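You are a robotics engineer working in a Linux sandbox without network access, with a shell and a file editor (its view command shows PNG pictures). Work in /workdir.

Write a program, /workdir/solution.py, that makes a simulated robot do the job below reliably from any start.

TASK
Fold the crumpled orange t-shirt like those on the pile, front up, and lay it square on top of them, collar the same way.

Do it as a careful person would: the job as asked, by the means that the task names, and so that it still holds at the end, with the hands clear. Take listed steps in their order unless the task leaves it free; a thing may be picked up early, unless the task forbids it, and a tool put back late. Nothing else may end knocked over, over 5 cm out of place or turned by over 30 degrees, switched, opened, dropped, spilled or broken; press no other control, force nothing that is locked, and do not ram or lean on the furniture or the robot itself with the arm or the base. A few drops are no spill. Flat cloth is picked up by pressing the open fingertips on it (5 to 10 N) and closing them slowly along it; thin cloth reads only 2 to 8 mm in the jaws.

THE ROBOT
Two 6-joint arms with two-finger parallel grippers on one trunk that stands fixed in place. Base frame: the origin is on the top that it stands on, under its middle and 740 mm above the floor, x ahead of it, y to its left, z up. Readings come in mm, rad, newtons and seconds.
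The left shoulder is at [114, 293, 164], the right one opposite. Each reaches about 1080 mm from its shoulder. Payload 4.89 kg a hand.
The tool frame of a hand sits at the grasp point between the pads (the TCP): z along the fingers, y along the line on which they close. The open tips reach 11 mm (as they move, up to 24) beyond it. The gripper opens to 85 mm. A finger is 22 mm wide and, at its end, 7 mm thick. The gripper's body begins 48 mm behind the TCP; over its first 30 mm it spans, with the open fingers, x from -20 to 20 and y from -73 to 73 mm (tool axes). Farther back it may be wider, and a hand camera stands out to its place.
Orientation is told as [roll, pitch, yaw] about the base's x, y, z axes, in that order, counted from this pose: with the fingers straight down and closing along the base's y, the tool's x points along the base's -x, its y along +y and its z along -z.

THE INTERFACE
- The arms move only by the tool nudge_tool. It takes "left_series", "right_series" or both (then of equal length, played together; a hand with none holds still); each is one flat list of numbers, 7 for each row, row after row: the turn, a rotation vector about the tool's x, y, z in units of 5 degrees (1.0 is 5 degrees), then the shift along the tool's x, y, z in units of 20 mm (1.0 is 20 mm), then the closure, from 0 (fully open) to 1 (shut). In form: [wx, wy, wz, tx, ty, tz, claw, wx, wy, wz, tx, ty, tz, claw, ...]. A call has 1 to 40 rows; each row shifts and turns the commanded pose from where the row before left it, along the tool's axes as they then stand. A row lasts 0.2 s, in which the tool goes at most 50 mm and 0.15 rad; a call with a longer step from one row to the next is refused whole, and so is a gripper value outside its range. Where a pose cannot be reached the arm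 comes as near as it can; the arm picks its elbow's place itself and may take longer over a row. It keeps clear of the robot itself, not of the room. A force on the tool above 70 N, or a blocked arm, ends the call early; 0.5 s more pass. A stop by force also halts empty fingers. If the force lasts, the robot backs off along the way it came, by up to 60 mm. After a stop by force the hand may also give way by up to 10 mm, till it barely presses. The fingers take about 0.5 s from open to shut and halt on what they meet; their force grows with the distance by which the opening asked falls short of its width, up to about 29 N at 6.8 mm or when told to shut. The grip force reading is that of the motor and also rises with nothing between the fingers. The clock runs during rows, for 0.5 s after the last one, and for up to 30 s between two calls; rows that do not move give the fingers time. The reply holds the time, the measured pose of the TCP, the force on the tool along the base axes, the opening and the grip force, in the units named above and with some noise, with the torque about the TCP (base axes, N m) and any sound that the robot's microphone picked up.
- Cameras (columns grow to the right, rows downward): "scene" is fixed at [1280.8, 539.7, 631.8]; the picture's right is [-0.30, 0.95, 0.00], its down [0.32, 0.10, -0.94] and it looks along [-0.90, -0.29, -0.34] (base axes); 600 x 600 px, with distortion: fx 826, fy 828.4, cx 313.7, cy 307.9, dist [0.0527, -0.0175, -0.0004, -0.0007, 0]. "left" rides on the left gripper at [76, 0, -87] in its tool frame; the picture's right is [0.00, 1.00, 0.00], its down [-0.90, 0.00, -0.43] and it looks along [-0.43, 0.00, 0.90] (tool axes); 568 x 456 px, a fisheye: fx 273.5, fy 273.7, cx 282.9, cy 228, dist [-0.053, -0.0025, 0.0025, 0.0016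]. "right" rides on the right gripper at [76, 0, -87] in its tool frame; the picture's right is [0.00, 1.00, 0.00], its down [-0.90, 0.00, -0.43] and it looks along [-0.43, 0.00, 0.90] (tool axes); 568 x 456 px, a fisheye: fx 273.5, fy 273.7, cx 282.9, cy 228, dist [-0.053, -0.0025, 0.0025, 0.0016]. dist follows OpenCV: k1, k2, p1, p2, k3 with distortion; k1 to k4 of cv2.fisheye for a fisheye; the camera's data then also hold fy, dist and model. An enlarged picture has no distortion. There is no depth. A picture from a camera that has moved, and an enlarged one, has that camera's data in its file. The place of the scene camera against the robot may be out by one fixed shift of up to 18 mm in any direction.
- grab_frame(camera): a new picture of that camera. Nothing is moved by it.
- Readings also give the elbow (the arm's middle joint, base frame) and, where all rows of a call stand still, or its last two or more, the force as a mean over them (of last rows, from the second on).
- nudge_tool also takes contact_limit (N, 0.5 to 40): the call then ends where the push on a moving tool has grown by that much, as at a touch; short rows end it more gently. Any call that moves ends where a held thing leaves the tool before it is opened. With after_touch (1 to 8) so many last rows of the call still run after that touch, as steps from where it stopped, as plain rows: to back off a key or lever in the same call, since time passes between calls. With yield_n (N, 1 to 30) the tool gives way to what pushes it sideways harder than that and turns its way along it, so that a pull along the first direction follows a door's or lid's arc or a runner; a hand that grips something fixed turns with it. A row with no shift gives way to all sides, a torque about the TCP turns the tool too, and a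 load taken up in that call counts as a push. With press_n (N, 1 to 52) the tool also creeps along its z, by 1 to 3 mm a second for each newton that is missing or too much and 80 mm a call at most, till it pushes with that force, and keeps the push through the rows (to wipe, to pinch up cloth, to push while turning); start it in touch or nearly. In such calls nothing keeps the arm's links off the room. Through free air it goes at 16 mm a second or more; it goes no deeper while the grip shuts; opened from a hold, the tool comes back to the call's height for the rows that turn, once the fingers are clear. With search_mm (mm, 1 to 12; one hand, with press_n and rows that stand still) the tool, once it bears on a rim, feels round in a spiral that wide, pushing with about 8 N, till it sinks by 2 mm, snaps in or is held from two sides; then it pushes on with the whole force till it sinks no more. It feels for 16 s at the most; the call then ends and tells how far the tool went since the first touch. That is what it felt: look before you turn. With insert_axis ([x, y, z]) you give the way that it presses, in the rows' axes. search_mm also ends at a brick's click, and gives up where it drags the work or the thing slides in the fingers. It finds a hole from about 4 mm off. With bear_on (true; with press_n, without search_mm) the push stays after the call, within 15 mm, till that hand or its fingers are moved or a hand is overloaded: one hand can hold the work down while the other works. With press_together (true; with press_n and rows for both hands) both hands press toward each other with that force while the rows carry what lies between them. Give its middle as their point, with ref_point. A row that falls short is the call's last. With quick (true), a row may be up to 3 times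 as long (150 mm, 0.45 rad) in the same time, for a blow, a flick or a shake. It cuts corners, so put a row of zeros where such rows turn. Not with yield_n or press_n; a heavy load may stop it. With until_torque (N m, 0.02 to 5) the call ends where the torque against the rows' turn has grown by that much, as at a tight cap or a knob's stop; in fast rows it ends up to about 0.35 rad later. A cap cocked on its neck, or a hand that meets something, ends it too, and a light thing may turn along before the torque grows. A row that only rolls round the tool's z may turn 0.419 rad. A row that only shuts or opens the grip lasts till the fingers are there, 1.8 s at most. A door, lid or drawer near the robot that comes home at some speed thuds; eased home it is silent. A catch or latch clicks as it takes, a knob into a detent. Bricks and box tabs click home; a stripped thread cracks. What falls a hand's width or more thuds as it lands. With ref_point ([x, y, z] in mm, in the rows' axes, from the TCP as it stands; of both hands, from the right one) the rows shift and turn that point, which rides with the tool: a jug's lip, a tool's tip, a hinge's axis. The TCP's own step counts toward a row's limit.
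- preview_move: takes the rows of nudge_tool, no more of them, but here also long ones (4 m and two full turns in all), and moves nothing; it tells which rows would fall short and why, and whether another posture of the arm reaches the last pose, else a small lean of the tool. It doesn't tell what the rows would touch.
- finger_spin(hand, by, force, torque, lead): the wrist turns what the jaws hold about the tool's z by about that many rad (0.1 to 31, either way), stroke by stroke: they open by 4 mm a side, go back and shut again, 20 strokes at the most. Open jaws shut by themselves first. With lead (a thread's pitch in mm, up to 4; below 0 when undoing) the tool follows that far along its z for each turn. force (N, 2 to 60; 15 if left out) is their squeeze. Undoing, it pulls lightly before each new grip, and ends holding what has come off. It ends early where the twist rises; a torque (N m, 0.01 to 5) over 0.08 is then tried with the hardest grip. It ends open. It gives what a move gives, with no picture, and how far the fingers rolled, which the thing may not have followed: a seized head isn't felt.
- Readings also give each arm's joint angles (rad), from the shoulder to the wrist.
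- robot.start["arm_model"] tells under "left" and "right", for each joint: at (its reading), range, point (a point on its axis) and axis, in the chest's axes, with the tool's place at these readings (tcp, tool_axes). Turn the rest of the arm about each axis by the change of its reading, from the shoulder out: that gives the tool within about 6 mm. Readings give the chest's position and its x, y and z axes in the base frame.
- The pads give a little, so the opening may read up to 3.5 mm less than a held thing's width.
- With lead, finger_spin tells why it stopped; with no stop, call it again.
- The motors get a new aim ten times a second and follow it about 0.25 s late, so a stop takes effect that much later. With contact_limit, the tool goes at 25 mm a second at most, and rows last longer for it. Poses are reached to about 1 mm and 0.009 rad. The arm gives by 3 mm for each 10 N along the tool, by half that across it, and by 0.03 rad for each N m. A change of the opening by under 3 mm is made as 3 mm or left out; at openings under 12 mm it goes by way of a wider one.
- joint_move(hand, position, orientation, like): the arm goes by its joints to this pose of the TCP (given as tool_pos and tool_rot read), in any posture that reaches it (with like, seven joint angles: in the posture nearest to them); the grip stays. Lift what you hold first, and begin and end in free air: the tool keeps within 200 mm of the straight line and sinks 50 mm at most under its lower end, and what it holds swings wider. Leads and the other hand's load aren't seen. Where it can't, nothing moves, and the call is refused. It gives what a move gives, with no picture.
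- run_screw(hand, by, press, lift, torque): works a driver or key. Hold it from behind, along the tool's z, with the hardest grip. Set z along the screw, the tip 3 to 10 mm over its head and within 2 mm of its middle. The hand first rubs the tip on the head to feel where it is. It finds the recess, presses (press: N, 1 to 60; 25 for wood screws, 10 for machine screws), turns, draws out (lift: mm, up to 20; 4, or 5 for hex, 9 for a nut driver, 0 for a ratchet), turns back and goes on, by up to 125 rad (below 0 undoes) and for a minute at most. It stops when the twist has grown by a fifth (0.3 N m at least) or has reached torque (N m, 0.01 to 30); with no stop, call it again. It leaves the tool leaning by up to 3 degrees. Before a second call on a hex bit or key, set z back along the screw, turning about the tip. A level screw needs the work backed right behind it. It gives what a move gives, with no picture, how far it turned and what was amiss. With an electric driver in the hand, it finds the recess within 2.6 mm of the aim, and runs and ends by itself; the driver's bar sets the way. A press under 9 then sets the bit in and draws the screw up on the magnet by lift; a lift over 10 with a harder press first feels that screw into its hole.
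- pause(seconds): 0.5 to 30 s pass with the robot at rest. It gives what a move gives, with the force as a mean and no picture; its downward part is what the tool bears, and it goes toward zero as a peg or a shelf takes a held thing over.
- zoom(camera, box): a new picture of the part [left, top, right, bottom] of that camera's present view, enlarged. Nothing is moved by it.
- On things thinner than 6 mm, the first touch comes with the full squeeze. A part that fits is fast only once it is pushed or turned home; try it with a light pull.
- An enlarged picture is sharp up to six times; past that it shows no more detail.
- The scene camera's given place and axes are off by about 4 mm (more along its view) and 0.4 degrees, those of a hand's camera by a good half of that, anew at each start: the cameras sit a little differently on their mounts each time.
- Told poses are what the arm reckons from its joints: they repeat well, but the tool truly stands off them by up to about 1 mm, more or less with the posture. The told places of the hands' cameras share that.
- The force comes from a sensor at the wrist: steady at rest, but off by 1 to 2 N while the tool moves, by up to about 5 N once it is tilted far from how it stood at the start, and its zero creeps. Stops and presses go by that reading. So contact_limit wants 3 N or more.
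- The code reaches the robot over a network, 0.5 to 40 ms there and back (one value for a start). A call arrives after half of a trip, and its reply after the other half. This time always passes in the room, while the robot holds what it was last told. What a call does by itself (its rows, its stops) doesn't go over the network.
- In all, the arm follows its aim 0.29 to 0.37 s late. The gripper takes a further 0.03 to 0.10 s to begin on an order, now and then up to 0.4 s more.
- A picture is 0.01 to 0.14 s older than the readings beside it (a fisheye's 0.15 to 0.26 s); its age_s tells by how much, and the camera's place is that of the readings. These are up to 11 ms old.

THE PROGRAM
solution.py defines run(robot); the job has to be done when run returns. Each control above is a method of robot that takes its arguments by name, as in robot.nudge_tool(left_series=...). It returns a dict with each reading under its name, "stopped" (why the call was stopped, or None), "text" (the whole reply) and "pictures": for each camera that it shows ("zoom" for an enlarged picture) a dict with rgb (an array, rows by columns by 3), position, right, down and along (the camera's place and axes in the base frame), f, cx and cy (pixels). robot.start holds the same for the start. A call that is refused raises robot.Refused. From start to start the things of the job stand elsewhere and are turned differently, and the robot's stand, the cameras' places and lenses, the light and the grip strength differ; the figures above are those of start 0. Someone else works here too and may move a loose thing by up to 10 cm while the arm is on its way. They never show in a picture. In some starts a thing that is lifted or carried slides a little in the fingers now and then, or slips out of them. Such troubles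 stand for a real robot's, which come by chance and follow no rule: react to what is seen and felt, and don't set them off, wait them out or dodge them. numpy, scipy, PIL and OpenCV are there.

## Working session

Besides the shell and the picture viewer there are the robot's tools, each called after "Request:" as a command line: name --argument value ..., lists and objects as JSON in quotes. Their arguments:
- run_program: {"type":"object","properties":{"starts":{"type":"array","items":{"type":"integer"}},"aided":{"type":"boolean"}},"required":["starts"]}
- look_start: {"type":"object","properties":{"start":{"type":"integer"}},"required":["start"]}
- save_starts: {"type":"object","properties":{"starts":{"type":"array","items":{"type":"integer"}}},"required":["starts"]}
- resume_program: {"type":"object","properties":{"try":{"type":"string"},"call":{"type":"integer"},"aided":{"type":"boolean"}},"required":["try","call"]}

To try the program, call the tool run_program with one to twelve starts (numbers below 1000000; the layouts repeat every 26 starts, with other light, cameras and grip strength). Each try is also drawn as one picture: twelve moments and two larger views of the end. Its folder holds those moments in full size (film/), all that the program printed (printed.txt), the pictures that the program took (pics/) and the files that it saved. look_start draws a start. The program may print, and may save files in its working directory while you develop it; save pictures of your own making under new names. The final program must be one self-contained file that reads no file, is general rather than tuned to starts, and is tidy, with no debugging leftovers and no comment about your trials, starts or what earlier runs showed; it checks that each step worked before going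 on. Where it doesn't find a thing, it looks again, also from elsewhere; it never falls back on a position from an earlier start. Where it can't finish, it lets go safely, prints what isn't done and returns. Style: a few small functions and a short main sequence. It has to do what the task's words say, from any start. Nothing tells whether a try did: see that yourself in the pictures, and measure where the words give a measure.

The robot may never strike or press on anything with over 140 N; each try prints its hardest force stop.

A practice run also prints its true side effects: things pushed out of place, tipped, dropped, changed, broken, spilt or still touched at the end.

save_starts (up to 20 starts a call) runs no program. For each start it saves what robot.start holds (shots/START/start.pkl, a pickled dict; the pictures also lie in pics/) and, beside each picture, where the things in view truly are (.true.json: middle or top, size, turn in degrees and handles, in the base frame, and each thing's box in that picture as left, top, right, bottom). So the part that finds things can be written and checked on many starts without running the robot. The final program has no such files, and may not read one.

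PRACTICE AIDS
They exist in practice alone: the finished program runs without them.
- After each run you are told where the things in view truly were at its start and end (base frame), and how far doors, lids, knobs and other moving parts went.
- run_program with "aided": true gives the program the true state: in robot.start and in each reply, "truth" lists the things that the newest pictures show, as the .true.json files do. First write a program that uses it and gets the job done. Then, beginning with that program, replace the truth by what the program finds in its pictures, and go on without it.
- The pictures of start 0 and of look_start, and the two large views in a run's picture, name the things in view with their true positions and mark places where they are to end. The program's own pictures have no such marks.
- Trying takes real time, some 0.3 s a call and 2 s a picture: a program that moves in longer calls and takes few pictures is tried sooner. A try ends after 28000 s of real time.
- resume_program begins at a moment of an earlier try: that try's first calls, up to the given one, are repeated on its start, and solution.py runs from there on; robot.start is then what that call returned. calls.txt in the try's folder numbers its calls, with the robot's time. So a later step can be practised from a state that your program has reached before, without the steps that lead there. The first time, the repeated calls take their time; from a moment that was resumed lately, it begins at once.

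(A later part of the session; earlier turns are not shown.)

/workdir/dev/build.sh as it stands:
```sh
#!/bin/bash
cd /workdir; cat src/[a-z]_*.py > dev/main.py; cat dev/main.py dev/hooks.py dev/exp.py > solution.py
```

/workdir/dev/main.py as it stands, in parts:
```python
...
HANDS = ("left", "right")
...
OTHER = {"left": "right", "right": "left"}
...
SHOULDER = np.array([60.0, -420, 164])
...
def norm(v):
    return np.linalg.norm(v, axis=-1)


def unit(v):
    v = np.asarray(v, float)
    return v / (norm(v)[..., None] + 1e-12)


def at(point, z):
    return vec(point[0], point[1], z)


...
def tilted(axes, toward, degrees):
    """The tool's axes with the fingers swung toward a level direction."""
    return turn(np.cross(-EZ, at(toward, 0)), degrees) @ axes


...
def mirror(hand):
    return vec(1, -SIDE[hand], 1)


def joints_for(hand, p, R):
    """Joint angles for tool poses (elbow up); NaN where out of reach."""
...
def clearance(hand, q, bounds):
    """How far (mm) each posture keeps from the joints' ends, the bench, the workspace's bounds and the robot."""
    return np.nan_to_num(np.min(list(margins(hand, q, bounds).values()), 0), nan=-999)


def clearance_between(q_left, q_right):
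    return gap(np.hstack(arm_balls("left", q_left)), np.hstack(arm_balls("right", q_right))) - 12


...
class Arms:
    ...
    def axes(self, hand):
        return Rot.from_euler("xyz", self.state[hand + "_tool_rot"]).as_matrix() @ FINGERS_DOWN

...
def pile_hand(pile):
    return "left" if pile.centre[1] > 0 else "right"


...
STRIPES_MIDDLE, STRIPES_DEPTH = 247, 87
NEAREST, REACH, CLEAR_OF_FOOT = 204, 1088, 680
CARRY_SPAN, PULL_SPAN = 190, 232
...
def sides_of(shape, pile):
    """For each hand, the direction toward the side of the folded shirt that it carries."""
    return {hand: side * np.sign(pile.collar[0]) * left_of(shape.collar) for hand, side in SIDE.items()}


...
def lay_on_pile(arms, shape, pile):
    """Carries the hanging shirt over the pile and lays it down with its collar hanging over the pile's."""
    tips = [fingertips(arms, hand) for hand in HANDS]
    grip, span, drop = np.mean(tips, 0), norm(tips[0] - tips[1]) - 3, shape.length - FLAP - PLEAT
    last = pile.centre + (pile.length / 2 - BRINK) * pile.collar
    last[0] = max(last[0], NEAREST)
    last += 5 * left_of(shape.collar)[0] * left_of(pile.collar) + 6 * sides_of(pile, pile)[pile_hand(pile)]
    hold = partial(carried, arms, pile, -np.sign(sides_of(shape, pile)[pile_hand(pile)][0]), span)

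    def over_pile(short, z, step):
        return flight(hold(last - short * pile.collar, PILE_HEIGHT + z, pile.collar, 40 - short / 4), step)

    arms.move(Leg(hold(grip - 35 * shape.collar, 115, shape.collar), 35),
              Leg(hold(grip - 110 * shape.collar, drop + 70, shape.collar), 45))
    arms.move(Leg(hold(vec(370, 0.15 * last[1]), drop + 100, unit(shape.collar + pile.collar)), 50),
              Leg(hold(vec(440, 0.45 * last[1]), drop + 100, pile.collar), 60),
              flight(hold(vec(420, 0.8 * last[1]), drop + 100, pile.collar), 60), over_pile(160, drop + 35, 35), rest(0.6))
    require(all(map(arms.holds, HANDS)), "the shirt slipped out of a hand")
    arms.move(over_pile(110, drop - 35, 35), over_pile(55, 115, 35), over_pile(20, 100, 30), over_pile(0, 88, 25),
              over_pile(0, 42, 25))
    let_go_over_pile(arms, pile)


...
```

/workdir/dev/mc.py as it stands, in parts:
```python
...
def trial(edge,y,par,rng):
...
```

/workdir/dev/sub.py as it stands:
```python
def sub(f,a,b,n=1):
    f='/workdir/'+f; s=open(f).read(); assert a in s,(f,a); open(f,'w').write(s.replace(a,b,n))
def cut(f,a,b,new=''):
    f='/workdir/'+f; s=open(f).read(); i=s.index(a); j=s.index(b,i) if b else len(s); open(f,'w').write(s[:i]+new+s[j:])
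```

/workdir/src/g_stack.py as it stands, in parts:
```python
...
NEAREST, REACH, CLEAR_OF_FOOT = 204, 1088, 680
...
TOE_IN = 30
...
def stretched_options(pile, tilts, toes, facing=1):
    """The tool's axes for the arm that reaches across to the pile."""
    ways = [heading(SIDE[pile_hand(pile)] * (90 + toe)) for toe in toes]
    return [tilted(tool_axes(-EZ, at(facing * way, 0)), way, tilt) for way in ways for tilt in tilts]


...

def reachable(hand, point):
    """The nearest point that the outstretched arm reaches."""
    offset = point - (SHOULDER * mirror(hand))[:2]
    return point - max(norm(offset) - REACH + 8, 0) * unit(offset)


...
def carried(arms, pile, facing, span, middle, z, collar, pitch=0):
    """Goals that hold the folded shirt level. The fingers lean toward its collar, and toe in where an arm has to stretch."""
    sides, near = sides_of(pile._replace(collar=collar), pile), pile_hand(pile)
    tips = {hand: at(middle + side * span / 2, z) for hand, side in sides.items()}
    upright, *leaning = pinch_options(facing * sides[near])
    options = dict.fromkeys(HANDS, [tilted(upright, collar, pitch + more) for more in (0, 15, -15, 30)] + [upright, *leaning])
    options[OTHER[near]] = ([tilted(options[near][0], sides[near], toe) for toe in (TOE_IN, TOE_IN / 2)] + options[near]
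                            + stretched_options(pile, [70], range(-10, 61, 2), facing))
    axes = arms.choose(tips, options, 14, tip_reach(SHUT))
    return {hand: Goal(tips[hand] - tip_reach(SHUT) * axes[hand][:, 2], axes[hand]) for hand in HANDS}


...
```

```bash
cd /workdir && cat > /tmp/lay2.py <<'E'
import sys; sys.path.insert(0,'/workdir/dev')
import mc, main
from main import *
c0=main.carried
def c(arms,pile,facing,span,middle,z,collar,pitch=0):
    g=c0(arms,pile,facing,span,middle,z,collar,pitch); S=sides_of(pile._replace(collar=collar),pile); near=pile_hand(pile); far=OTHER[near]
    tip=at(middle+S[far]*span/2,z); r=norm(tip[:2]-(SHOULDER*mirror(far))[:2])
    q=joints_for(far,g[far].position,g[far].axes)
    if r>1000 or np.isnan(q).any(): print(f'[r{r:.0f} z{z:.0f} sp{span:.0f} c{clearance(far,q,arms.bounds).min():.0f}]',end='')
    return g
main.carried=c
rng=np.random.default_rng(0)
for edge,y,n in ((465,674,3),(410,724,3),(465,724,2),(430,-677,2),(365,674,1),(315,724,1)):
    for par in (-1,1):
      for _ in range(n): mc.trial(edge,y,par,rng)
E
python /tmp/lay2.py; sed -n 1,200p src/a_core.py
```

```text
[r1045 z285 sp206 c15][r1029 z215 sp206 c76][r1015 z154 sp206 c76][r1008 z139 sp206 c73][r1004 z127 sp206 c64][r1004 z81 sp206 c18]465 674 -1 draw0:286@29/29,5 x369 [0, -30] lay2:-0@5/13,18 x274
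[r1053 z289 sp195 c15][r1037 z219 sp195 c36][r1021 z154 sp195 c76][r1012 z139 sp195 c71][r1008 z127 sp195 c64][r1008 z81 sp195 c14]465 674 -1 draw0:284@29/29,3 x373 [0, -30] lay2:4@5/14,14 x264
[r1048 z295 sp188 c17][r1030 z225 sp188 c55][r1013 z154 sp188 c71][r1003 z139 sp188 c70]465 674 -1 draw0:283@29/29,2 x375 [0, -30] x266
[r1055 z284 sp196 c93][r1038 z214 sp196 c32][r1021 z154 sp196 c82][r1011 z139 sp196 c70][r1007 z127 sp196 c58][r1007 z81 sp196 c12]465 674 1 draw0:283@29/29,2 x370 pack0:0@4/10,25 [0, 10] lay2:5@5/14,12 x274
[r1044 z274 sp206 c93][r1027 z204 sp206 c87][r1011 z154 sp206 c81][r1002 z139 sp206 c70]465 674 1 draw0:284@29/29,3 x379 [0, 10] lay2:6@5/12,12 x272
[r1060 z294 sp188 c94][r1046 z224 sp188 c98][r1033 z154 sp188 c83][r1026 z139 sp188 c70][r1023 z127 sp188 c58][r1023 z81 sp188 c12]465 674 1 x369 [0, 20] x271
[r1093 z285 sp199 c20][r1078 z215 sp199 c48][r1064 z154 sp199 c14][r1057 z139 sp199 c33][r1053 z127 sp199 c17][r1053 z81 sp199 c14]410 724 -1 x318 [0, -30] lay2:2@10/12,14 lay3:8@1/8,14 x251
[r1085 z284 sp206 c26][r1070 z214 sp206 c56][r1055 z154 sp206 c70][r1047 z139 sp206 c38][r1043 z127 sp206 c25][r1043 z81 sp206 c17]410 724 -1 x315 [0, -30] x249 pull0:1@11/14,20 pull1:10@1/6,17
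[r1097 z290 sp190 c10][r1081 z220 sp190 c49][r1065 z154 sp190 c32][r1057 z139 sp190 c31][r1052 z127 sp190 c18][r1052 z81 sp190 c14]410 724 -1 x321 pack0:9@4/10,38 [0, -30] lay1:8@21/24,10 lay2:4@10/12,14 lay3:9@1/8,14 x247
[r1107 z297 sp188 c-999]410 724 1 x316 [0, 10] !! lay1 a place is out of reach
[r1094 z294 sp196 c19][r1078 z224 sp196 c58][r1064 z154 sp196 c15][r1056 z139 sp196 c9][r1052 z127 sp196 c23][r1052 z81 sp196 c9]410 724 1 x318 [0, 10] lay2:2@10/12,9 x256
[r1090 z284 sp207 c30][r1076 z214 sp207 c58][r1062 z154 sp207 c27][r1055 z139 sp207 c17][r1051 z127 sp207 c26][r1051 z81 sp207 c10]410 724 1 x322 [0, 10] lay2:1@10/12,10 x248 pull0:2@11/14,20 pull1:10@1/6,17
[r1100 z292 sp193 c-14]465 724 -1 x360 pack0:6@5/11,53 [0, -30] right joint -14 20/24 [371.69 611.76 300.51] [1.09 1.37 0.1  2.68 1.28 3.03] between -6@21 !! lay1 an arm has no room for a move
[r1089 z291 sp204 c21][r1075 z221 sp204 c57][r1062 z154 sp204 c49][r1055 z139 sp204 c14][r1051 z127 sp204 c23][r1051 z81 sp204 c14]465 724 -1 x360 [0, -30] lay2:7@10/12,14 x248 pull0:-16@11/14,17 pull1:-7@1/6,14 pull2:3@1/9,16
[r1105 z283 sp196 c-999]465 724 1 x362 [0, 10] !! lay1 a place is out of reach
[r1100 z271 sp201 c14][r1085 z201 sp201 c46][r1070 z154 sp201 c20][r1062 z139 sp201 c15][r1058 z127 sp201 c26][r1058 z81 sp201 c9]465 724 1 x363 [0, 10] lay2:3@11/13,9 x261 pull0:-10@11/14,22 pull1:-2@1/6,19 pull2:8@1/9,22
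[r1038 z289 sp193 c36][r1053 z219 sp193 c14][r1072 z154 sp193 c16][r1085 z139 sp193 c20][r1093 z127 sp193 c22][r1093 z81 sp193 c5]430 -677 -1 draw0:293@36/36,5 x342 [-30, 0] lay2:12@1/11,5 lay3:127@7/9,5 x380 pull2:10@2/8,36 pull3:8@4/5,52 pull4:5@4/9,51
[r1035 z277 sp198 c46][r1049 z207 sp198 c23][r1066 z154 sp198 c14][r1078 z139 sp198 c19][r1086 z127 sp198 c21][r1086 z81 sp198 c6]430 -677 -1 x331 [-30, 0] x384 pull3:8@3/5,61 pull4:7@4/9,35
[r1052 z297 sp189 c100][r1066 z227 sp189 c96][r1083 z154 sp189 c77][r1095 z139 sp189 c57][r1103 z127 sp189 c6][r1103 z81 sp189 c-999]430 -677 1 x337 [30, 0] !! lay2 a place is out of reach
[r1046 z285 sp196 c100][r1060 z215 sp196 c94][r1078 z154 sp196 c77][r1091 z139 sp196 c62][r1099 z127 sp196 c34][r1099 z81 sp196 c4]430 -677 1 draw0:294@36/36,6 x335 [30, 0] lay2:13@2/12,4 lay3:101@7/9,4 x383 pull3:7@2/4,65 pull4:7@5/9,60
[r1047 z273 sp187 c18][r1030 z203 sp187 c47][r1014 z154 sp187 c83][r1005 z139 sp187 c74][r1001 z127 sp187 c71][r1001 z81 sp187 c19]365 674 -1 draw0:300@31/31,5 x315 pack0:5@4/10,49 [0, -30] x263
[r1053 z289 sp202 c95][r1036 z219 sp202 c38][r1021 z154 sp202 c84][r1012 z139 sp202 c70][r1008 z127 sp202 c58][r1008 z81 sp202 c12]365 674 1 draw0:300@31/31,5 x316 [0, 10] lay2:-3@5/13,12 x262
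[r1085 z290 sp204 c26][r1072 z220 sp204 c63][r1059 z154 sp204 c45][r1053 z139 sp204 c34][r1049 z127 sp204 c14][r1049 z81 sp204 c16]315 724 -1 x272 [0, -30] lay2:5@10/12,14 x249 pull0:-3@11/14,15 pull1:7@1/6,12
[r1095 z272 sp202 c25][r1080 z202 sp202 c43][r1066 z154 sp202 c31][r1058 z139 sp202 c24][r1054 z127 sp202 c5][r1054 z81 sp202 c11]315 724 1 x272 [0, 10] lay2:2@9/11,5 lay3:7@1/8,13 x271
from collections import namedtuple
from contextlib import suppress
from dataclasses import dataclass
from functools import partial, wraps
from itertools import permutations, product

import cv2
import numpy as np
from scipy import ndimage as ndi
from scipy.spatial.transform import Rotation as Rot

HANDS = ("left", "right")
SIDE = {"left": 1, "right": -1}
OTHER = {"left": "right", "right": "left"}
EX, EY, EZ = np.eye(3)
FINGERS_DOWN = np.diag([-1.0, 1, -1])

# The right arm; the left one is its mirror image.
SHOULDER = np.array([60.0, -420, 164])
UPPER_ARM, FOREARM, WRIST_OFFSET, WRIST, TOOL = 425, 392, 134, 100, 242
JOINT_RANGE = np.array([[-2.96, 2.96], [-1.65, 1.95], [0.15, 2.86], [-1.15, 4.76], [0.25, 2.89], [-3.05, 3.05]])
OPEN, SHUT = 85, 0
CAMERA_MOUNT = np.array([76.0, 0, -87])


class Setback(Exception):
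    """A step did not work out."""


class Miss(Setback):
    """A step failed without harm, and can simply be done again."""


def require(condition, trouble):
    if not condition:
        raise Setback(trouble)


# ---------------------------------------------------------------- geometry

def vec(*values):
    return np.array(values, float)


def norm(v):
    return np.linalg.norm(v, axis=-1)


def unit(v):
    v = np.asarray(v, float)
    return v / (norm(v)[..., None] + 1e-12)


def at(point, z):
    return vec(point[0], point[1], z)


def turn(axis, degrees):
    return Rot.from_rotvec(unit(axis) * np.radians(degrees)).as_matrix()


def heading(degrees):
    return vec(np.cos(np.radians(degrees)), np.sin(np.radians(degrees)))


def bearing_of(direction):
    return np.degrees(np.arctan2(direction[1], direction[0]))


def left_of(direction):
    return vec(-direction[1], direction[0])


def rotated(offsets, degrees):
    return offsets @ turn(EZ, degrees)[:2, :2].T


def wrapped(degrees):
    return (degrees + 180) % 360 - 180


def tilted(axes, toward, degrees):
    """The tool's axes with the fingers swung toward a level direction."""
    return turn(np.cross(-EZ, at(toward, 0)), degrees) @ axes


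def tool_axes(fingers, camera_side):
    z = unit(fingers)
    x = unit(camera_side - z * np.dot(camera_side, z))
    return np.column_stack([x, np.cross(z, x), z])


# ---------------------------------------------------------------- arm model

def mirror(hand):
    return vec(1, -SIDE[hand], 1)


def joints_for(hand, p, R):
    """Joint angles for tool poses (elbow up); NaN where out of reach."""
    m = mirror(hand)
    p, R = np.reshape(p, (-1, 3)) * m, np.reshape(R, (-1, 3, 3)) * np.outer(m, m)
    z = R[:, :, 2]
    w = p - TOOL * z - SHOULDER
    with np.errstate(invalid="ignore"):
        q1 = np.arctan2(w[:, 1], w[:, 0]) - np.arcsin(WRIST_OFFSET / norm(w[:, :2]))
        out = np.column_stack([np.cos(q1), np.sin(q1), 0 * q1])
        across = np.cross(EZ, out)
        a = unit(np.cross(z, across))
        x, y = ((w - WRIST * a) * out).sum(1), w[:, 2] - WRIST * a[:, 2]
        q3 = np.arccos((x * x + y * y - UPPER_ARM ** 2 - FOREARM ** 2) / (2 * UPPER_ARM * FOREARM))
    q2 = np.arctan2(x, y) - np.arctan2(FOREARM * np.sin(q3), UPPER_ARM + FOREARM * np.cos(q3))
    q4 = (q2 + q3 + np.arctan2(a[:, 2], (a * out).sum(1)) + 1.335) % (2 * np.pi) - 1.335
    q5 = np.arccos(np.clip((z * across).sum(1), -1, 1))
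    q6 = np.arctan2((a * R[:, :, 1]).sum(1), -(a * R[:, :, 0]).sum(1))
    return np.column_stack([q1, q2, q3, q4, q5, q6])


def skeleton(hand, q):
    """The arm's corner points from the shoulder to the TCP, and the tool's axes."""
    q1, q2, q3, q4, q5, q6 = np.reshape(q, (-1, 6)).T[:, :, None]
    out = np.cos(q1) * EX + np.sin(q1) * EY
    across = np.cross(EZ, out)

    def ray(angle):
        return np.sin(angle) * out + np.cos(angle) * EZ

    a = ray(q2 + q3 - q4 + np.pi / 2)
    z = np.cos(q5) * across + np.sin(q5) * np.cross(across, a)
    x = np.sin(q6) * np.cross(z, -a) - np.cos(q6) * a
    links = [SHOULDER + 0 * a, 138 * across, UPPER_ARM * ray(q2), -131 * across, FOREARM * ray(q2 + q3),
             127 * across, WRIST * a, TOOL * z]
    m = mirror(hand)
    return np.cumsum(np.stack(links, 1), 1) * m, np.stack([x, np.cross(z, x), z], -1) * np.outer(m, m)


def rod(a, b, radius, count):
    centres = np.linspace(a, b, count, axis=-2)
    return np.concatenate([centres, np.full(centres.shape[:-1] + (1,), radius)], -1)


MAST = np.vstack([rod(vec(0, 0, 110), vec(-190, 0, 860), 18, 22), rod(vec(-80, 0, 100), vec(65, 0, 100), 30, 5),
                  [[-195, 0, 900, 60], [0, 0, 30, 50]]])


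def arm_balls(hand, q):
    """Balls (x, y, z, radius) that cover the upper arm, the forearm, the wrist, the gripper and the upper arm's thick root."""
    P, R = skeleton(hand, q)

    def link(i, radius, count):
        return rod(P[:, i], P[:, i + 1], radius, count)

    def on_tool(a, b, radius, count):
        return rod(P[:, 7] + R @ vec(*a), P[:, 7] + R @ vec(*b), radius, count)

    gripper = [on_tool((0, 0, -200), (0, 0, -100), 42, 4), on_tool((0, -48, -62), (0, 48, -62), 24, 4),
               on_tool((86, 0, -105), (86, 0, -105), 32, 1), on_tool((0, 0, -25), (0, 0, 5), 18, 2)]
    return (np.hstack([link(0, 66, 4), link(1, 48, 9), link(2, 66, 3)]), link(3, 42, 9),
            np.hstack([link(4, 48, 4), link(5, 48, 3)]), np.hstack(gripper), link(1, 80, 11)[:, :3])


def gap(a, b):
    a, b = a[..., :, None, :], b[..., None, :, :]
    return (norm(a[..., :3] - b[..., :3]) - a[..., 3] - b[..., 3]).min((-1, -2))


def margins(hand, q, bounds):
    q = np.reshape(q, (-1, 6))
    upper, fore, wrist, gripper = parts = arm_balls(hand, q)[:4]
    whole, end = np.hstack(parts), np.hstack([wrist, gripper])
    foot = rod(at(SHOULDER, 10) * mirror(hand), SHOULDER * mirror(hand), 104, 4)
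    return dict(joint=300 * np.minimum(q - JOINT_RANGE[:, 0], JOINT_RANGE[:, 1] - q).min(1),
                back=(whole[..., 0] - whole[..., 3]).min(1) - bounds[0],
                front=bounds[1] - (whole[..., 0] + whole[..., 3]).max(1),
                table=(gripper[:, :-2, 2] - gripper[:, :-2, 3]).min(1), wrist=wrist[..., 2].min(1) - 75,
                mast=gap(whole, MAST), foot=gap(end, foot), upper=gap(end, upper) - 28, fore=gap(gripper, fore))


def clearance(hand, q, bounds):
    """How far (mm) each posture keeps from the joints' ends, the bench, the workspace's bounds and the robot."""
    return np.nan_to_num(np.min(list(margins(hand, q, bounds).values()), 0), nan=-999)


def clearance_between(q_left, q_right):
    return gap(np.hstack(arm_balls("left", q_left)), np.hstack(arm_balls("right", q_right))) - 12
```

```bash
cd /workdir && python - <<'E'
import sys; sys.path.insert(0,'dev')
from sub import *
sub('src/g_stack.py','''def reachable(hand, point):
    """The nearest point that the outstretched arm reaches."""
    offset = point - (SHOULDER * mirror(hand))[:2]
    return point - max(norm(offset) - REACH + 8, 0) * unit(offset)''','''def reachable(hand, point, reach=REACH - 8):
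    """The nearest point that the outstretched arm reaches."""
    offset = point - (SHOULDER * mirror(hand))[:2]
    return point - max(norm(offset) - reach, 0) * unit(offset)''')
sub('src/g_stack.py','''    sides, near = sides_of(pile._replace(collar=collar), pile), pile_hand(pile)
    tips = {hand: at(middle + side * span / 2, z) for hand, side in sides.items()}
''','''    sides, near, far = sides_of(pile._replace(collar=collar), pile), pile_hand(pile), OTHER[pile_hand(pile)]
    corner = reachable(far, middle + sides[far] * span / 2, REACH + 6)
    tips = {far: at(corner, z), near: at(corner + span * sides[near], z)}
''')
sub('src/g_stack.py','''    options[OTHER[near]] = ([tilted(options[near][0], sides[near], toe) for toe in (TOE_IN, TOE_IN / 2)] + options[near]
                            + stretched_options(pile, [70], range(-10, 61, 2), facing))''','''    options[far] = ([tilted(options[near][0], sides[near], toe) for toe in (TOE_IN, TOE_IN / 2)] + options[near]
                    + stretched_options(pile, [70], range(-10, 61, 2), facing))''')
E
bash dev/build.sh; (python dev/mc.py > /tmp/mc.txt &) ; python dev/fake.py 0 1 2 11 19 23 4 2>&1 | tail -40; sleep 20; cat /tmp/mc.txt
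```

```text
The shirt lies folded on the pile.
0 410 inspect END 188.6
The shirt lies folded on the pile.
1 465 inspect END 182.4
The shirt lies folded on the pile.
2 465 inspect END 181.4
The shirt lies folded on the pile.
11 685 inspect END 190.4
The shirt lies folded on the pile.
19 365 inspect END 195.0
The shirt lies folded on the pile.
23 685 inspect END 210.6
Setback: the sides do not fold straight
Setback: the sides do not fold straight
Not done: the shirt does not lie neatly folded on the pile
4 315 finish END 385.8   !! the shirt does not lie neatly folded on the pile
465 674 -1 draw0:286@29/29,5 x369 [0, -30] lay2:-0@5/13,18 x274
465 674 -1 draw0:284@29/29,3 x373 [0, -30] lay2:4@5/14,14 x264
465 674 -1 draw0:283@29/29,2 x375 [0, -30] x266
465 674 1 draw0:283@29/29,2 x370 pack0:0@4/10,25 [0, 10] lay2:5@5/14,12 x274
465 674 1 draw0:284@29/29,3 x379 [0, 10] lay2:6@5/12,12 x272
465 674 1 x369 [0, 20] x271
410 724 -1 x318 [0, -30] lay2:2@10/12,14 lay3:8@1/8,14 x251
410 724 -1 x315 [0, -30] x249 pull0:1@11/14,20 pull1:10@1/6,17
410 724 -1 x321 pack0:9@4/10,38 [0, -30] lay2:4@10/12,14 lay3:9@1/8,14 x247
410 724 1 x316 [0, 10] lay2:-21@14/14,8 lay3:-21@1/8,9 x240
410 724 1 x315 [0, 10] between -30@13 !! lay2 an arm has no room for a move
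410 724 1 x322 [0, 10] lay2:1@10/12,10 x248 pull0:2@11/14,20 pull1:10@1/6,17
465 724 -1 x360 pack0:6@5/11,53 [0, -30] lay2:4@10/12,13 lay3:8@1/8,13 x244 pull0:-4@11/14,19 pull1:4@1/6,16
465 724 -1 x362 [0, -30] x246 pull0:-8@11/14,18 pull1:0@1/6,14
465 724 1 x366 [0, 10] lay2:8@10/12,12 x269
465 724 1 x361 [0, 10] lay2:5@10/12,8 x266
430 -677 -1 x322 [-30, 0] x390 pull3:9@3/3,50 pull4:10@1/9,51
430 -677 -1 draw0:293@36/36,5 x330 [-30, 0] lay2:14@1/11,6 lay3:123@9/9,6 x381 pull4:9@5/9,49
430 -677 1 x339 [30, 0] x392
430 -677 1 x330 [30, 0] x386 pull2:9@4/7,36 pull3:10@3/3,54
365 674 -1 draw0:301@31/31,6 x320 [0, -30] x275
365 674 1 x318 [0, 20] x267
315 724 -1 x270 pack0:10@5/11,54 [0, -30] lay2:2@10/12,12 lay3:7@1/8,14 x267
315 724 1 x269 pack0:1@4/10,42 [0, 10] lay2:8@10/12,12 x268
```

```bash
cd /workdir && cat src/e_unfold.py src/f_fold.py
```

```text
# ---------------------------------------------------------------- unfolding

HANG_HEIGHT, TIP_HEIGHT = 1020, 300
DIAGONAL = 705


@dataclass
class Bench:
    edge: float  # the x up to which the shirt is laid out
    walled: bool  # whether the top runs on beyond that, to a wall
    pile: Rectangle
    home: Rectangle = None  # where the pile lay before it was slid


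def survey(arms):
    arms.move(Leg({hand: overhead(hand) for hand in HANDS}, 80))
    edge = bench_edge(look_down(arms) + look_down(arms, x=440, y=300, z=380, lean=20))
    arms.bounds = [arms.bounds[0], 900] if edge else [-550, arms.bounds[1]]
    pile = folded_shape(find_pile(arms, HANDS, vec(280, 700), PILE_HEIGHT - 6))
    return Bench(edge or 430, edge is None, pile)


def loose_tip(arms, shirt, edge):
    """A hand and a spot for the tip of cloth that sticks out farthest within reach."""
    reach = norm(shirt.outline - shirt.centre)
    peaks = np.flatnonzero(reach == ndi.maximum_filter1d(reach, 21, mode="wrap"))
    for tip, hand in product(shirt.outline[peaks[np.argsort(-reach[peaks])]], ("right", "left")):
        if not -150 < SIDE[hand] * tip[1] < 490:
            continue
        out = unit(tip - shirt.points[norm(shirt.points - tip) < 90].mean(0))
        point = shirt.points[norm(shirt.points - tip) < 50].mean(0)
        options = pinch_options(out) + pinch_options(-out)
        if point[0] < edge - 15 and any(arms.room(hand, column(point), axes, alone=True) > 12 for axes in options):
            return hand, point, options
    raise Setback("no edge of the shirt is within reach")


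@insistent
def pick_up(arms, bench):
    """Pinches a loose tip of the shirt, or its chest if it lies on the pile, and tells which hand has it."""
    try:
        hand, point, options = loose_tip(arms, find_shirt(arms), bench.edge)
        floor = 0
    except Setback:
        hand, point = pile_hand(bench.pile), look_at_pile(arms, bench.pile, PILE_HEIGHT).centre + 70 * bench.pile.collar
        options, floor = pinch_options(vec(-1, 0)), PILE_HEIGHT + 6
    stand_aside(arms, OTHER[hand])
    pinch(arms, {hand: point}, {hand: options}, 60, floor)
    return hand


def watch_pose(hand, axis, bearing):
    """The free hand's pose that has its camera level and aimed at a vertical line."""
    direction = at(heading(-SIDE[hand] * bearing), 0)
    axes = tool_axes(direction - 0.45 * EZ, -EZ)
    return Goal(at(axis, TIP_HEIGHT) - 350 * direction - axes @ CAMERA_MOUNT, axes, OPEN)


def hang(arms, hand, edge):
    """Lifts the shirt until it hangs free and still."""
    point = vec(np.clip(edge - 70, 290, 320), SIDE[hand] * 165, HANG_HEIGHT)
    if arms.position(hand)[2] < 170:
        arms.move(Leg(arms.fitted({hand: Goal(at(arms.position(hand), 180), arms.axes(hand))})))
    goal = Goal(point, reaching(hand, point, 95, 20, 150 * np.sign(arms.joints(hand)[0, 5])))
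    arms.travel({hand: goal}, eased=True)
    arms.travel({OTHER[hand]: watch_pose(OTHER[hand], point, 126)}, rest(1))
    require(arms.holds(hand), "the shirt slipped out of the hand")


def sight_lowest_corner(arms, hand):
    """Lowers the hanging shirt until its lowest corner is level with the free hand's camera; tells the corner and its views."""
    for _ in range(4):
        top, views = arms.position(OTHER[hand]), []
        for bearing in (126, 98):
            arms.travel({hand: watch_pose(hand, top, bearing)}, rest(0.2))
            views.append(arms.look(hand))
        point = lowest_corner(views, top)
        too_high = 200 if point is None else point[2] - TIP_HEIGHT
        if too_high < 70:
            return point, views
        if top[2] - too_high < HANG_HEIGHT - 420:
            break
        arms.move(Leg(arms.fitted({OTHER[hand]: Goal(top - too_high * EZ, arms.axes(OTHER[hand]))}), 35))
    raise Setback("the hanging shirt is not in sight")


@insistent
def take_lowest_corner(arms, hand):
    point, views = sight_lowest_corner(arms, hand)
    options = [reaching(hand, point, rise, swing) for rise in (95, 85, 70, 55, 40) for swing in (0, 15, -15)]
    axes = max(options, key=lambda a: min(arms.room(hand, np.linspace(point, point - 110 * a[:, 2] - 45 * EZ, 4), a), 35))
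    ready = {hand: Goal(point - 110 * axes[:, 2] - 45 * EZ, axes, OPEN)}
    arms.travel(ready, rest(0.4))
    point = lowest_corner(views + [arms.look(hand)], arms.position(OTHER[hand]))
    with suppress(Setback):
        require(point is not None, "the hanging corner has moved")
        arms.move(Leg({hand: Goal(point - 30 * axes[:, 2] - 45 * EZ)}, 40), Leg({hand: Goal(point)}, 30))
        arms.move(Leg({hand: Goal(point + 3 * EZ, None, SHUT)}), Leg({hand: Goal(point + 9 * EZ)}, rows=2))
        if arms.state[hand + "_width"] > 9:
            arms.move(Leg({hand: Goal()}, rows=2))
    if not arms.holds(hand):
        arms.move(Leg(ready))
        raise Miss("the fingers did not catch the hanging corner")


def keep_one_hold(arms, keeper="right"):
    """Leaves the shirt to one hand, if any holds it, and tells which."""
    for hand in (keeper, OTHER[keeper]):
        if arms.holds(hand):
            release(arms, [OTHER[hand]])
            stand_aside(arms, OTHER[hand])
            return hand
    return None


def put_down(arms):
    """Lowers the shirt onto the bench, if a hand still holds it, and takes the hand away."""
    hand = keep_one_hold(arms)
    if hand:
        arms.travel({hand: held_out(arms, 300, 620, 500, 10, 15)[hand]})
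        arms.move(*[Leg({hand: held_out(arms, x, z, span, 30)[hand]}) for x, z, span in ((200, 640, 200), (190, 400, 0), (200, 150, 0))])
        release(arms, [hand], OPEN)
        stand_aside(arms, hand)


def spread_diagonal(arms, holder, edge):
    """Takes the lowest corner, hand after hand, until two opposite ones are held; tells the hand that it last hung from."""
    for _ in range(4):
        hang(arms, holder, edge)
        take_lowest_corner(arms, OTHER[holder])
        span = arms.span()
        arms.travel(held_out(arms, 300, 620, span - 100, 10, 15), Leg(held_out(arms, 300, 620, span + 10, 10, 15)))
        if stretch(arms, 110) > DIAGONAL:
            return holder
        holder = keep_one_hold(arms, OTHER[holder])
    raise Setback("the shirt does not come untangled")


def take_diagonal(arms, bench):
    """Gets the shirt by two opposite corners, or else puts it down for a fresh hold."""
    holder = keep_one_hold(arms) or pick_up(arms, bench)
    try:
        return spread_diagonal(arms, holder, bench.edge)
    except Setback:
        put_down(arms)
        raise


def lay_yoke(arms, hand, edge):
    """Lays the shoulders down, and the hand lets go of its sleeve; the other keeps the hem's corner up."""
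    span = arms.span() - 8
    slope = dict(span=span, toe=15, slant=-0.45 * span * SIDE[hand], y=50 * SIDE[hand])
    near, far = np.interp(edge, [315, 365], [136, 160]), np.interp(edge, [315, 365, 465], [255, 315, 365])
    down = held_out(arms, far, 50, **slope)
    slack = arms.fitted({hand: down[hand]._replace(position=down[hand].position - 55 * SIDE[hand] * EY - 10 * EX)})
    arms.move(Leg(held_out(arms, near, 300, lean=40, **slope)), rest(0.4),
              Leg(held_out(arms, (2 * near + far) / 3, 217, lean=34, **slope), 37), Leg(down, 37), Leg(slack, 35))
    release(arms, [hand])


def find_shoulder(shirt, side):
    """The shoulder's seam, which lies between two steps in the outline toward the robot: the neck, and the sleeve's end."""
    def outline(first, last):
        return vec(*[shirt.points[abs(side * shirt.points[:, 1] - y) < 5, 0].min(initial=999) for y in range(first, last + 1, 10)])

    middle, sleeve, beyond = outline(-110, 90), outline(210, 210)[0], outline(300, 380).max()
    steps = middle[:-2] - middle[2:]
    require(beyond - sleeve > 1.45 * max(20, steps.max(), sleeve - middle.min()), "the shoulders do not lie open")
    neck = 10 * steps.argmax() - 100
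    seam = np.clip(neck + 185, 130, 200 if sleeve > 180 else 160)
    return vec(outline(seam, seam)[0] + 13, side * seam)


@insistent
def take_shoulder(arms, hand):
    """Takes the shoulder on the side whose hem the other hand holds."""
    side = SIDE[hand]
    point = find_shoulder(find_shirt(arms, 5, [hand], x=340, y=130, z=400), -side)
    pinch(arms, {hand: point}, {hand: pinch_options(heading(163 * side))})
    arms.move(Leg(arms.fitted({hand: Goal(at(point, 440) + 110 * side * EY, arms.axes(hand))})))


def lift_side(arms, span):
    """Lifts the shirt by the line between the hands, and draws that line taut."""
    arms.move(Leg({hand: Goal(at(arms.position(hand), max(200, arms.position(hand)[2]))) for hand in HANDS}),
              flight(held_out(arms, 330, 610, span, 0, 10), 70))
    require(540 < stretch(arms, max(710 - span, 80)) < 690, "the shirt is not held by its shoulder and its hem")


def lay_open(arms, collar_hand, bench, shortfall):
    """Lays the shirt toward the robot, so that its free side lies flat; it hangs a shortfall less than its whole width."""
    span = arms.span() - 3

    def leg(x, z, lean=0, toe=0, step=48):
        return Leg(held_out(arms, x, max(z - shortfall, 120), span, lean, toe, 22 * SIDE[collar_hand]), step)

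    if bench.walled:
        start = [leg(bench.edge + 100, 575, -15), leg(bench.edge, 435, 5, step=35)]
    else:
        start = [leg(bench.edge + 70, 550, -15), leg(bench.edge + 60, 390)]
    arms.move(*start, leg(175, np.interp(bench.edge, [315, 365, 410, 465], [345, 315, 288, 225]), 58, -20, 35),
              Leg(held_out(arms, 160, 140, span - 20, 58, -20), 45), Leg(held_out(arms, 168, 65, span - 25, 55, -15), 45))
    release(arms, HANDS)


# ---------------------------------------------------------------- folding

SHIRT_LENGTH, SHIRT_WIDTH, STRIPE_LENGTH, NECK_WIDTH = 670, 474, 300, 150
INNER_CREASE, GATHERED = 120, 33
# The side folds roll open a little later on; the taper keeps the hem's half hidden under the front.
ROLL_OUT, TAPER = 10, 14
# The pile looks shorter than it is, as its collar droops, and stacking takes up a little of the shirt's length.
EXTRA_LENGTH = 16


def line_end(shirt, through, direction):
    return end_of(shirt.points, through, direction, 3) - 21 * direction


def side_line(shirt, collar_hand, edge):
    """The ends of a line just inside the side that lies flat."""
    hem = shirt.points[np.argmax(shirt.points @ [1, -SIDE[collar_hand]])]
    body = shirt.points[shirt.points[:, 0] < hem[0] + 40]
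    corners = {collar_hand: body[np.argmax(body @ [1, SIDE[collar_hand] / 2])], OTHER[collar_hand]: hem}
    ends = {hand: line_end(shirt, vec(min(corners[hand][0] - 30, edge - 15), 0), vec(0, side)) for hand, side in SIDE.items()}
    require(shirt.area > 120000 and norm(ends["left"] - ends["right"]) > 430, "the shirt does not lie open")
    return ends


def fold_line(shirt, collar_hand, width):
    """The ends of the outer lengthwise fold, which lies square to the stripes; None unless the front is up and flat."""
    if np.sum(shirt.stripes[:, 0] > INNER_CREASE + 70) < 800:
        return None
    stripes = shirt.stripes[shirt.stripes[:, 0] > shirt.stripes[:, 0].max() - 150]
    along = square_to(stripes, vec(0, 1))
    out, down = -left_of(along), -SIDE[collar_hand] * along
    through = out * (np.percentile(stripes @ out, 99) + 3 - (STRIPE_LENGTH - width) / 2) + along * (stripes @ along).mean()
    hem = end_of(shirt.points, through + 10 * out, down, 3) - end_of(shirt.points, through - 60 * out, down, 3)
    down = -SIDE[collar_hand] * unit(along + left_of(unit(hem)))
    shoulder = shirt.points[abs((shirt.points - through) @ out + (width - NECK_WIDTH) / 2) < 25]
    neck_tip = shoulder[np.argsort(shoulder @ down)[:8]].mean(0)
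    ends = {collar_hand: line_end(shirt, neck_tip + out * (width - NECK_WIDTH) / 2, -down),
            OTHER[collar_hand]: line_end(shirt, through - out * TAPER / 2, down)}
    return ends if norm(ends["left"] - ends["right"]) > 565 else None


def lift_by_line(arms, ends):
    pinch(arms, ends, {hand: pinch_options(unit(ends[hand] - ends[OTHER[hand]])) for hand in HANDS})
    lift_side(arms, arms.span() + 15)


@insistent
def lift_by_side(arms, collar_hand, edge):
    """Lifts the shirt by the side that lies flat, and tells how much of its width the hold takes up."""
    shirt = find_shirt(arms, 5)
    ends = side_line(shirt, collar_hand, edge)
    middle = (ends["left"] + ends["right"]) / 2
    lift_by_line(arms, ends)
    return max(end_of(shirt.points, middle, vec(1, 0))[0] - middle[0], 0) + GATHERED


@insistent
def lift_by_fold(arms, collar_hand, width):
    """Lifts the shirt by its outer fold if the front lies open for that, and tells whether it did."""
    ends = fold_line(find_shirt(arms, 5), collar_hand, width)
    if ends:
        lift_by_line(arms, ends)
    return bool(ends)


def fold_sides(arms, collar_hand, edge, width):
    """Lays the hanging shirt down in a zigzag, with both sides under it."""
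    span, inner, hem_hand = arms.span() - 3, np.clip(edge - width, 100, INNER_CREASE), OTHER[collar_hand]

    def leg(x, z, lean, toe, step=35):
        return Leg(held_out(arms, inner + x, width - TAPER + z, span, lean, toe, TAPER * SIDE[collar_hand]), step)

    down = held_out(arms, inner + width, 32, span, 40)
    down[hem_hand] = down[hem_hand]._replace(position=down[hem_hand].position - TAPER * EX)
    arms.move(leg(270, 270, 0, 0, 48), leg(120, 120, 35, -10), leg(0, 0, 60, -15), leg(100, -80, 45, -10), Leg(down, 35))
    release(arms, HANDS)


def is_straight(strip, width):
    """Tells whether the shirt, folded lengthwise, has the width all along and lies square to its stripes."""
    shape = folded_shape(strip)
    across = left_of(shape.collar)
    widths = [norm(end_of(strip.points, point, across) - end_of(strip.points, point, -across))
              for point in shape.centre + np.outer([0.38, 0, -0.42], shape.length * shape.collar)]
    return (np.ptp(widths) < 27 and abs(np.mean(widths) - width) < 22 and abs(shape.length - SHIRT_LENGTH) < 45
            and abs(square_to(strip.stripes, shape.collar) @ across) < 0.14)


def fold_lengthwise(arms, collar_hand, bench):
    """Turns the shirt over from side to side until its front lies open, and folds the sides under; crooked folds are undone."""
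    width, shortfall = bench.pile.width - ROLL_OUT, 0
    lift_side(arms, 440)
    for _ in range(6):
        lay_open(arms, collar_hand, bench, shortfall)
        shortfall = 0
        if lift_by_fold(arms, collar_hand, width):
            fold_sides(arms, collar_hand, bench.edge, width + 3)
            if is_straight(find_shirt(arms, 15), width - TAPER):
                return
            shortfall = (SHIRT_WIDTH - width) / 2
        shortfall += lift_by_side(arms, collar_hand, bench.edge)
    raise Setback("the sides do not fold straight")


@insistent
def take_cross_fold(arms, collar_hand, edge, pile):
    """Pinches both ends of the cross fold, and tells the direction toward the collar."""
    strip = find_shirt(arms, 15)
    shape = folded_shape(strip)
    along = shape.collar * np.sign(shape.collar[1])
    up, out = SIDE[collar_hand] * along, -left_of(along)
    middle = shape.centre + up * (shape.length / 2 - pile.length - EXTRA_LENGTH)
    # A slight slant of the fold keeps the hem's half from peeping out at the sides.
    out = unit(out + up * (0.023 + 0.006 * SIDE[collar_hand] - 0.37 * square_to(strip.stripes, up) @ out))
    ends = {hand: end_of(strip.points, middle, way) - 30 * way for hand, way in ((collar_hand, out), (OTHER[collar_hand], -out))}
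    ends[collar_hand][0] = min(ends[collar_hand][0], edge - 12)
    pinch(arms, ends, dict.fromkeys(HANDS, pinch_options(-out)))
    return up


def fold_half(arms, up):
    """Rolls the cross fold up over the collar and back, which lays the hem's half under the front."""
    start = {hand: arms.pose(hand) for hand in HANDS}

    def leg(ahead, z, lean, step):
        return Leg(arms.fitted({hand: Goal(at(pose.position[:2] + (ahead - 105) * up, z), tilted(pose.axes, up, lean))
                                for hand, pose in start.items()}), step)

    arms.move(leg(45, 130, 0, 38), leg(260, 177, -5, 45), leg(400, 306, 10, 45), leg(180, 253, 25, 85), leg(70, 138, 20, 55),
              leg(10, 36, 0, 40), leg(-5, 34, 0, 25))
    release(arms, HANDS)
```

```bash
cd /workdir && cat > /tmp/lay2.py <<'E'
import sys; sys.path.insert(0,'/workdir/dev')
import mc, main
from main import *
c0=main.carried
def c(arms,pile,facing,span,middle,z,collar,pitch=0):
    g=c0(arms,pile,facing,span,middle,z,collar,pitch); S=sides_of(pile._replace(collar=collar),pile); near=pile_hand(pile); far=OTHER[near]
    tip=at(middle+S[far]*span/2,z); r=norm(tip[:2]-(SHOULDER*mirror(far))[:2])
    q={h:joints_for(h,g[h].position,g[h].axes) for h in HANDS}
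    if z<100 and r>900: print(f'[{tip.round()} r{r:.0f} sp{span:.0f} c{clearance(far,q[far],arms.bounds).min():.0f} {clearance(near,q[near],arms.bounds).min():.0f} b{clearance_between(*q.values())[0]:.0f} {g[far].axes[:,2].round(2)} pile{pile.centre.round()}]',end='')
    return g
main.carried=c
rng=np.random.default_rng(int(sys.argv[1]))
for edge,y,n in ((410,724,6),):
    for par in (-1,1):
      for _ in range(n): mc.trial(edge,y,par,rng)
E
for i in 1 2; do python /tmp/lay2.py $i > /tmp/l$i.txt & done; wait; cat /tmp/l1.txt /tmp/l2.txt; nproc
```

```text
[[210. 616.  81.] r1047 sp187 c16 41 b14 [-0.5   0.8  -0.34] pile[323. 719.]]410 724 -1 x323 pack0:10@5/11,54 [0, -30] lay2:9@10/12,16 x249
[[210. 617.  81.] r1048 sp189 c16 41 b14 [-0.5   0.8  -0.34] pile[321. 721.]]410 724 -1 x321 pack0:5@4/10,48 [0, -30] lay2:9@10/12,16 x251
[[208. 614.  81.] r1045 sp203 c18 41 b16 [-0.53  0.78 -0.34] pile[321. 720.]]410 724 -1 x321 [0, -30] x247 pull0:-8@11/14,15 pull1:-0@1/6,12 pull2:6@1/9,18
[[208. 615.  81.] r1046 sp187 c18 51 b14 [-0.53  0.78 -0.34] pile[324. 714.]]410 724 -1 x324 pack0:9@5/11,54 [0, -30] lay2:9@9/11,9 x254 pull0:1@11/14,23 pull1:10@1/6,19
[[206. 616.  81.] r1047 sp200 c16 41 b16 [-0.53  0.78 -0.34] pile[316. 718.]]410 724 -1 x316 [0, -30] lay2:6@10/12,16 x249 pull0:4@11/14,17
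[[204. 623.  81.] r1052 sp196 c7 50 b8 [-0.5   0.8  -0.34] pile[322. 720.]]410 724 -1 x322 [0, -30] lay2:0@10/12,7 lay3:8@1/8,10 x252
[[209. 630.  81.] r1061 sp197 c10 41 b-6 [-0.41  0.84 -0.34] pile[321. 726.]]410 724 1 x321 [0, 20] lay2:-8@9/11,4 lay3:-6@1/9,11 x238 pull0:6@11/14,32
[[209. 618.  81.] r1048 sp201 c12 41 b13 [-0.5   0.8  -0.34] pile[318. 714.]]410 724 1 x318 pack0:1@4/10,23 [0, 10] lay2:7@10/12,12 x249
[[207. 628.  81.] r1058 sp193 c9 41 b1 [-0.44  0.83 -0.34] pile[317. 719.]]410 724 1 x317 [0, 10] lay2:-3@10/12,9 lay3:1@1/8,11 x258
[[205. 632.  81.] r1062 sp193 c6 41 b-7 [-0.41  0.84 -0.34] pile[318. 720.]]410 724 1 x318 [0, 10] lay2:-10@10/12,6 lay3:-7@1/9,8 x248
[[210. 620.  81.] r1051 sp191 c12 41 b14 [-0.5   0.8  -0.34] pile[319. 714.]]410 724 1 x319 [0, 20] lay2:3@10/12,12 x246 pull0:2@11/14,21 pull1:9@1/6,18
[[207. 626.  81.] r1056 sp188 c6 41 b8 [-0.47  0.81 -0.34] pile[317. 715.]]410 724 1 x317 [0, 10] lay2:-3@9/11,6 lay3:9@1/8,8 x245
[[206. 617.  81.] r1047 sp200 c13 41 b16 [-0.53  0.78 -0.34] pile[315. 719.]]410 724 -1 x315 [0, -30] lay2:6@10/12,13 x249
[[209. 615.  81.] r1045 sp205 c18 51 b14 [-0.53  0.78 -0.34] pile[323. 724.]]410 724 -1 x323 [0, -30] x249 pull0:9@11/14,12
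[[206. 614.  81.] r1044 sp204 c18 41 b16 [-0.53  0.78 -0.34] pile[316. 718.]]410 724 -1 x316 [0, -30] x248 pull0:7@11/14,7 pull1:17@1/6,2
[[207. 615.  81.] r1045 sp197 c18 41 b16 [-0.53  0.78 -0.34] pile[320. 717.]]410 724 -1 x320 [0, -30] x256
[[204. 622.  81.] r1052 sp187 c9 41 b12 [-0.5   0.8  -0.34] pile[318. 715.]]410 724 -1 x318 [0, -30] lay2:1@10/12,9 back0:304@32/32,5 x245 pull0:2@11/14,24 pull1:9@1/6,21
[[205. 620.  81.] r1050 sp199 c14 41 b11 [-0.5   0.8  -0.34] pile[321. 721.]]410 724 -1 x321 [0, -30] lay2:6@10/12,7 x247
[[204. 644.  81.] r1074 sp187 c6 41 b-38 [-0.29  0.89 -0.34] pile[320. 727.]]410 724 1 x320 [0, 10] between -38@11 !! lay2 an arm has no room for a move
[[208. 632.  81.] r1062 sp192 c6 41 b-6 [-0.41  0.84 -0.34] pile[316. 724.]]410 724 1 x316 pack0:4@5/10,19 [-10, 0] lay2:-8@12/14,6 lay3:-6@1/9,8 x250
[[210. 627.  81.] r1058 sp200 c10 41 b2 [-0.44  0.83 -0.34] pile[321. 726.]]410 724 1 x321 [0, 10] lay2:-2@9/11,10 lay3:2@1/8,13 x253
[[204. 639.  81.] r1068 sp202 c5 40 b-24 [-0.35  0.87 -0.34] pile[321. 729.]]410 724 1 x321 [0, 10] lay2:-24@11/11,5 lay3:-24@1/8,6 x234 pull0:-24@11/14,10 pull1:-15@1/6,6 pull2:-10@1/10,16
[[206. 628.  81.] r1058 sp206 c9 41 b-1 [-0.44  0.83 -0.34] pile[317. 723.]]410 724 1 x317 [0, 10] lay2:-5@10/12,9 lay3:-1@1/8,11 x244 pull0:10@11/14,29
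[[206. 623.  81.] r1053 sp196 c12 41 b7 [-0.47  0.81 -0.34] pile[316. 713.]]410 724 1 x316 [0, 10] lay2:1@10/12,9 lay3:7@1/8,13 x250
2
```

```bash
cd /workdir && python - <<'E'
import sys; sys.path.insert(0,'dev')
from sub import *
sub('src/g_stack.py','NEAREST, REACH, CLEAR_OF_FOOT = 204, 1088, 680','NEAREST, FARTHEST_ACROSS, REACH, CLEAR_OF_FOOT = 204, 631, 1088, 680')
sub('src/g_stack.py','''    hold = partial(carried,''','''    last[1] = np.sign(last[1]) * min(abs(last[1]), FARTHEST_ACROSS + span / 2)
    hold = partial(carried,''')
E
bash dev/build.sh; (python /tmp/lay2.py 2 > /tmp/l2.txt &) ; timeout 100 python dev/fake.py 0 2 2>&1 | tail; sleep 5; grep -c . /tmp/l2.txt; grep '!!' /tmp/l2.txt; cp -r src old/src031; cp dev/main.py old/solution031.py; cp dev/main.py solution.py; python -m pyflakes solution.py; tail -20 solution.py
```

```text
The shirt lies folded on the pile.
0 410 inspect END 188.6
The shirt lies folded on the pile.
2 465 inspect END 181.4
0
def clear_up(arms, bench):
    """Puts down what is still held and slides the pile back to where it lay, clear of the arm's foot."""
    put_down(arms)
    if bench.home:
        x, y = bench.home.centre
        slide_pile(arms, bench, vec(x, np.sign(y) * max(abs(y), CLEAR_OF_FOOT + 8)))


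def run(robot):
    arms = Arms(robot)
    try:
        bench = survey(arms)
        stacked = persevere(arms, bench)
        clear_up(arms, bench)
        require(stacked, "the shirt does not lie neatly folded on the pile")
        print("The shirt lies folded on the pile.")
    except Setback as trouble:
        print("Not done:", trouble)
        with suppress(Setback):
            arms.move(Leg(dict.fromkeys(HANDS, Goal(opening=OPEN)), rows=3))
python3.13: No module named pyflakes
```

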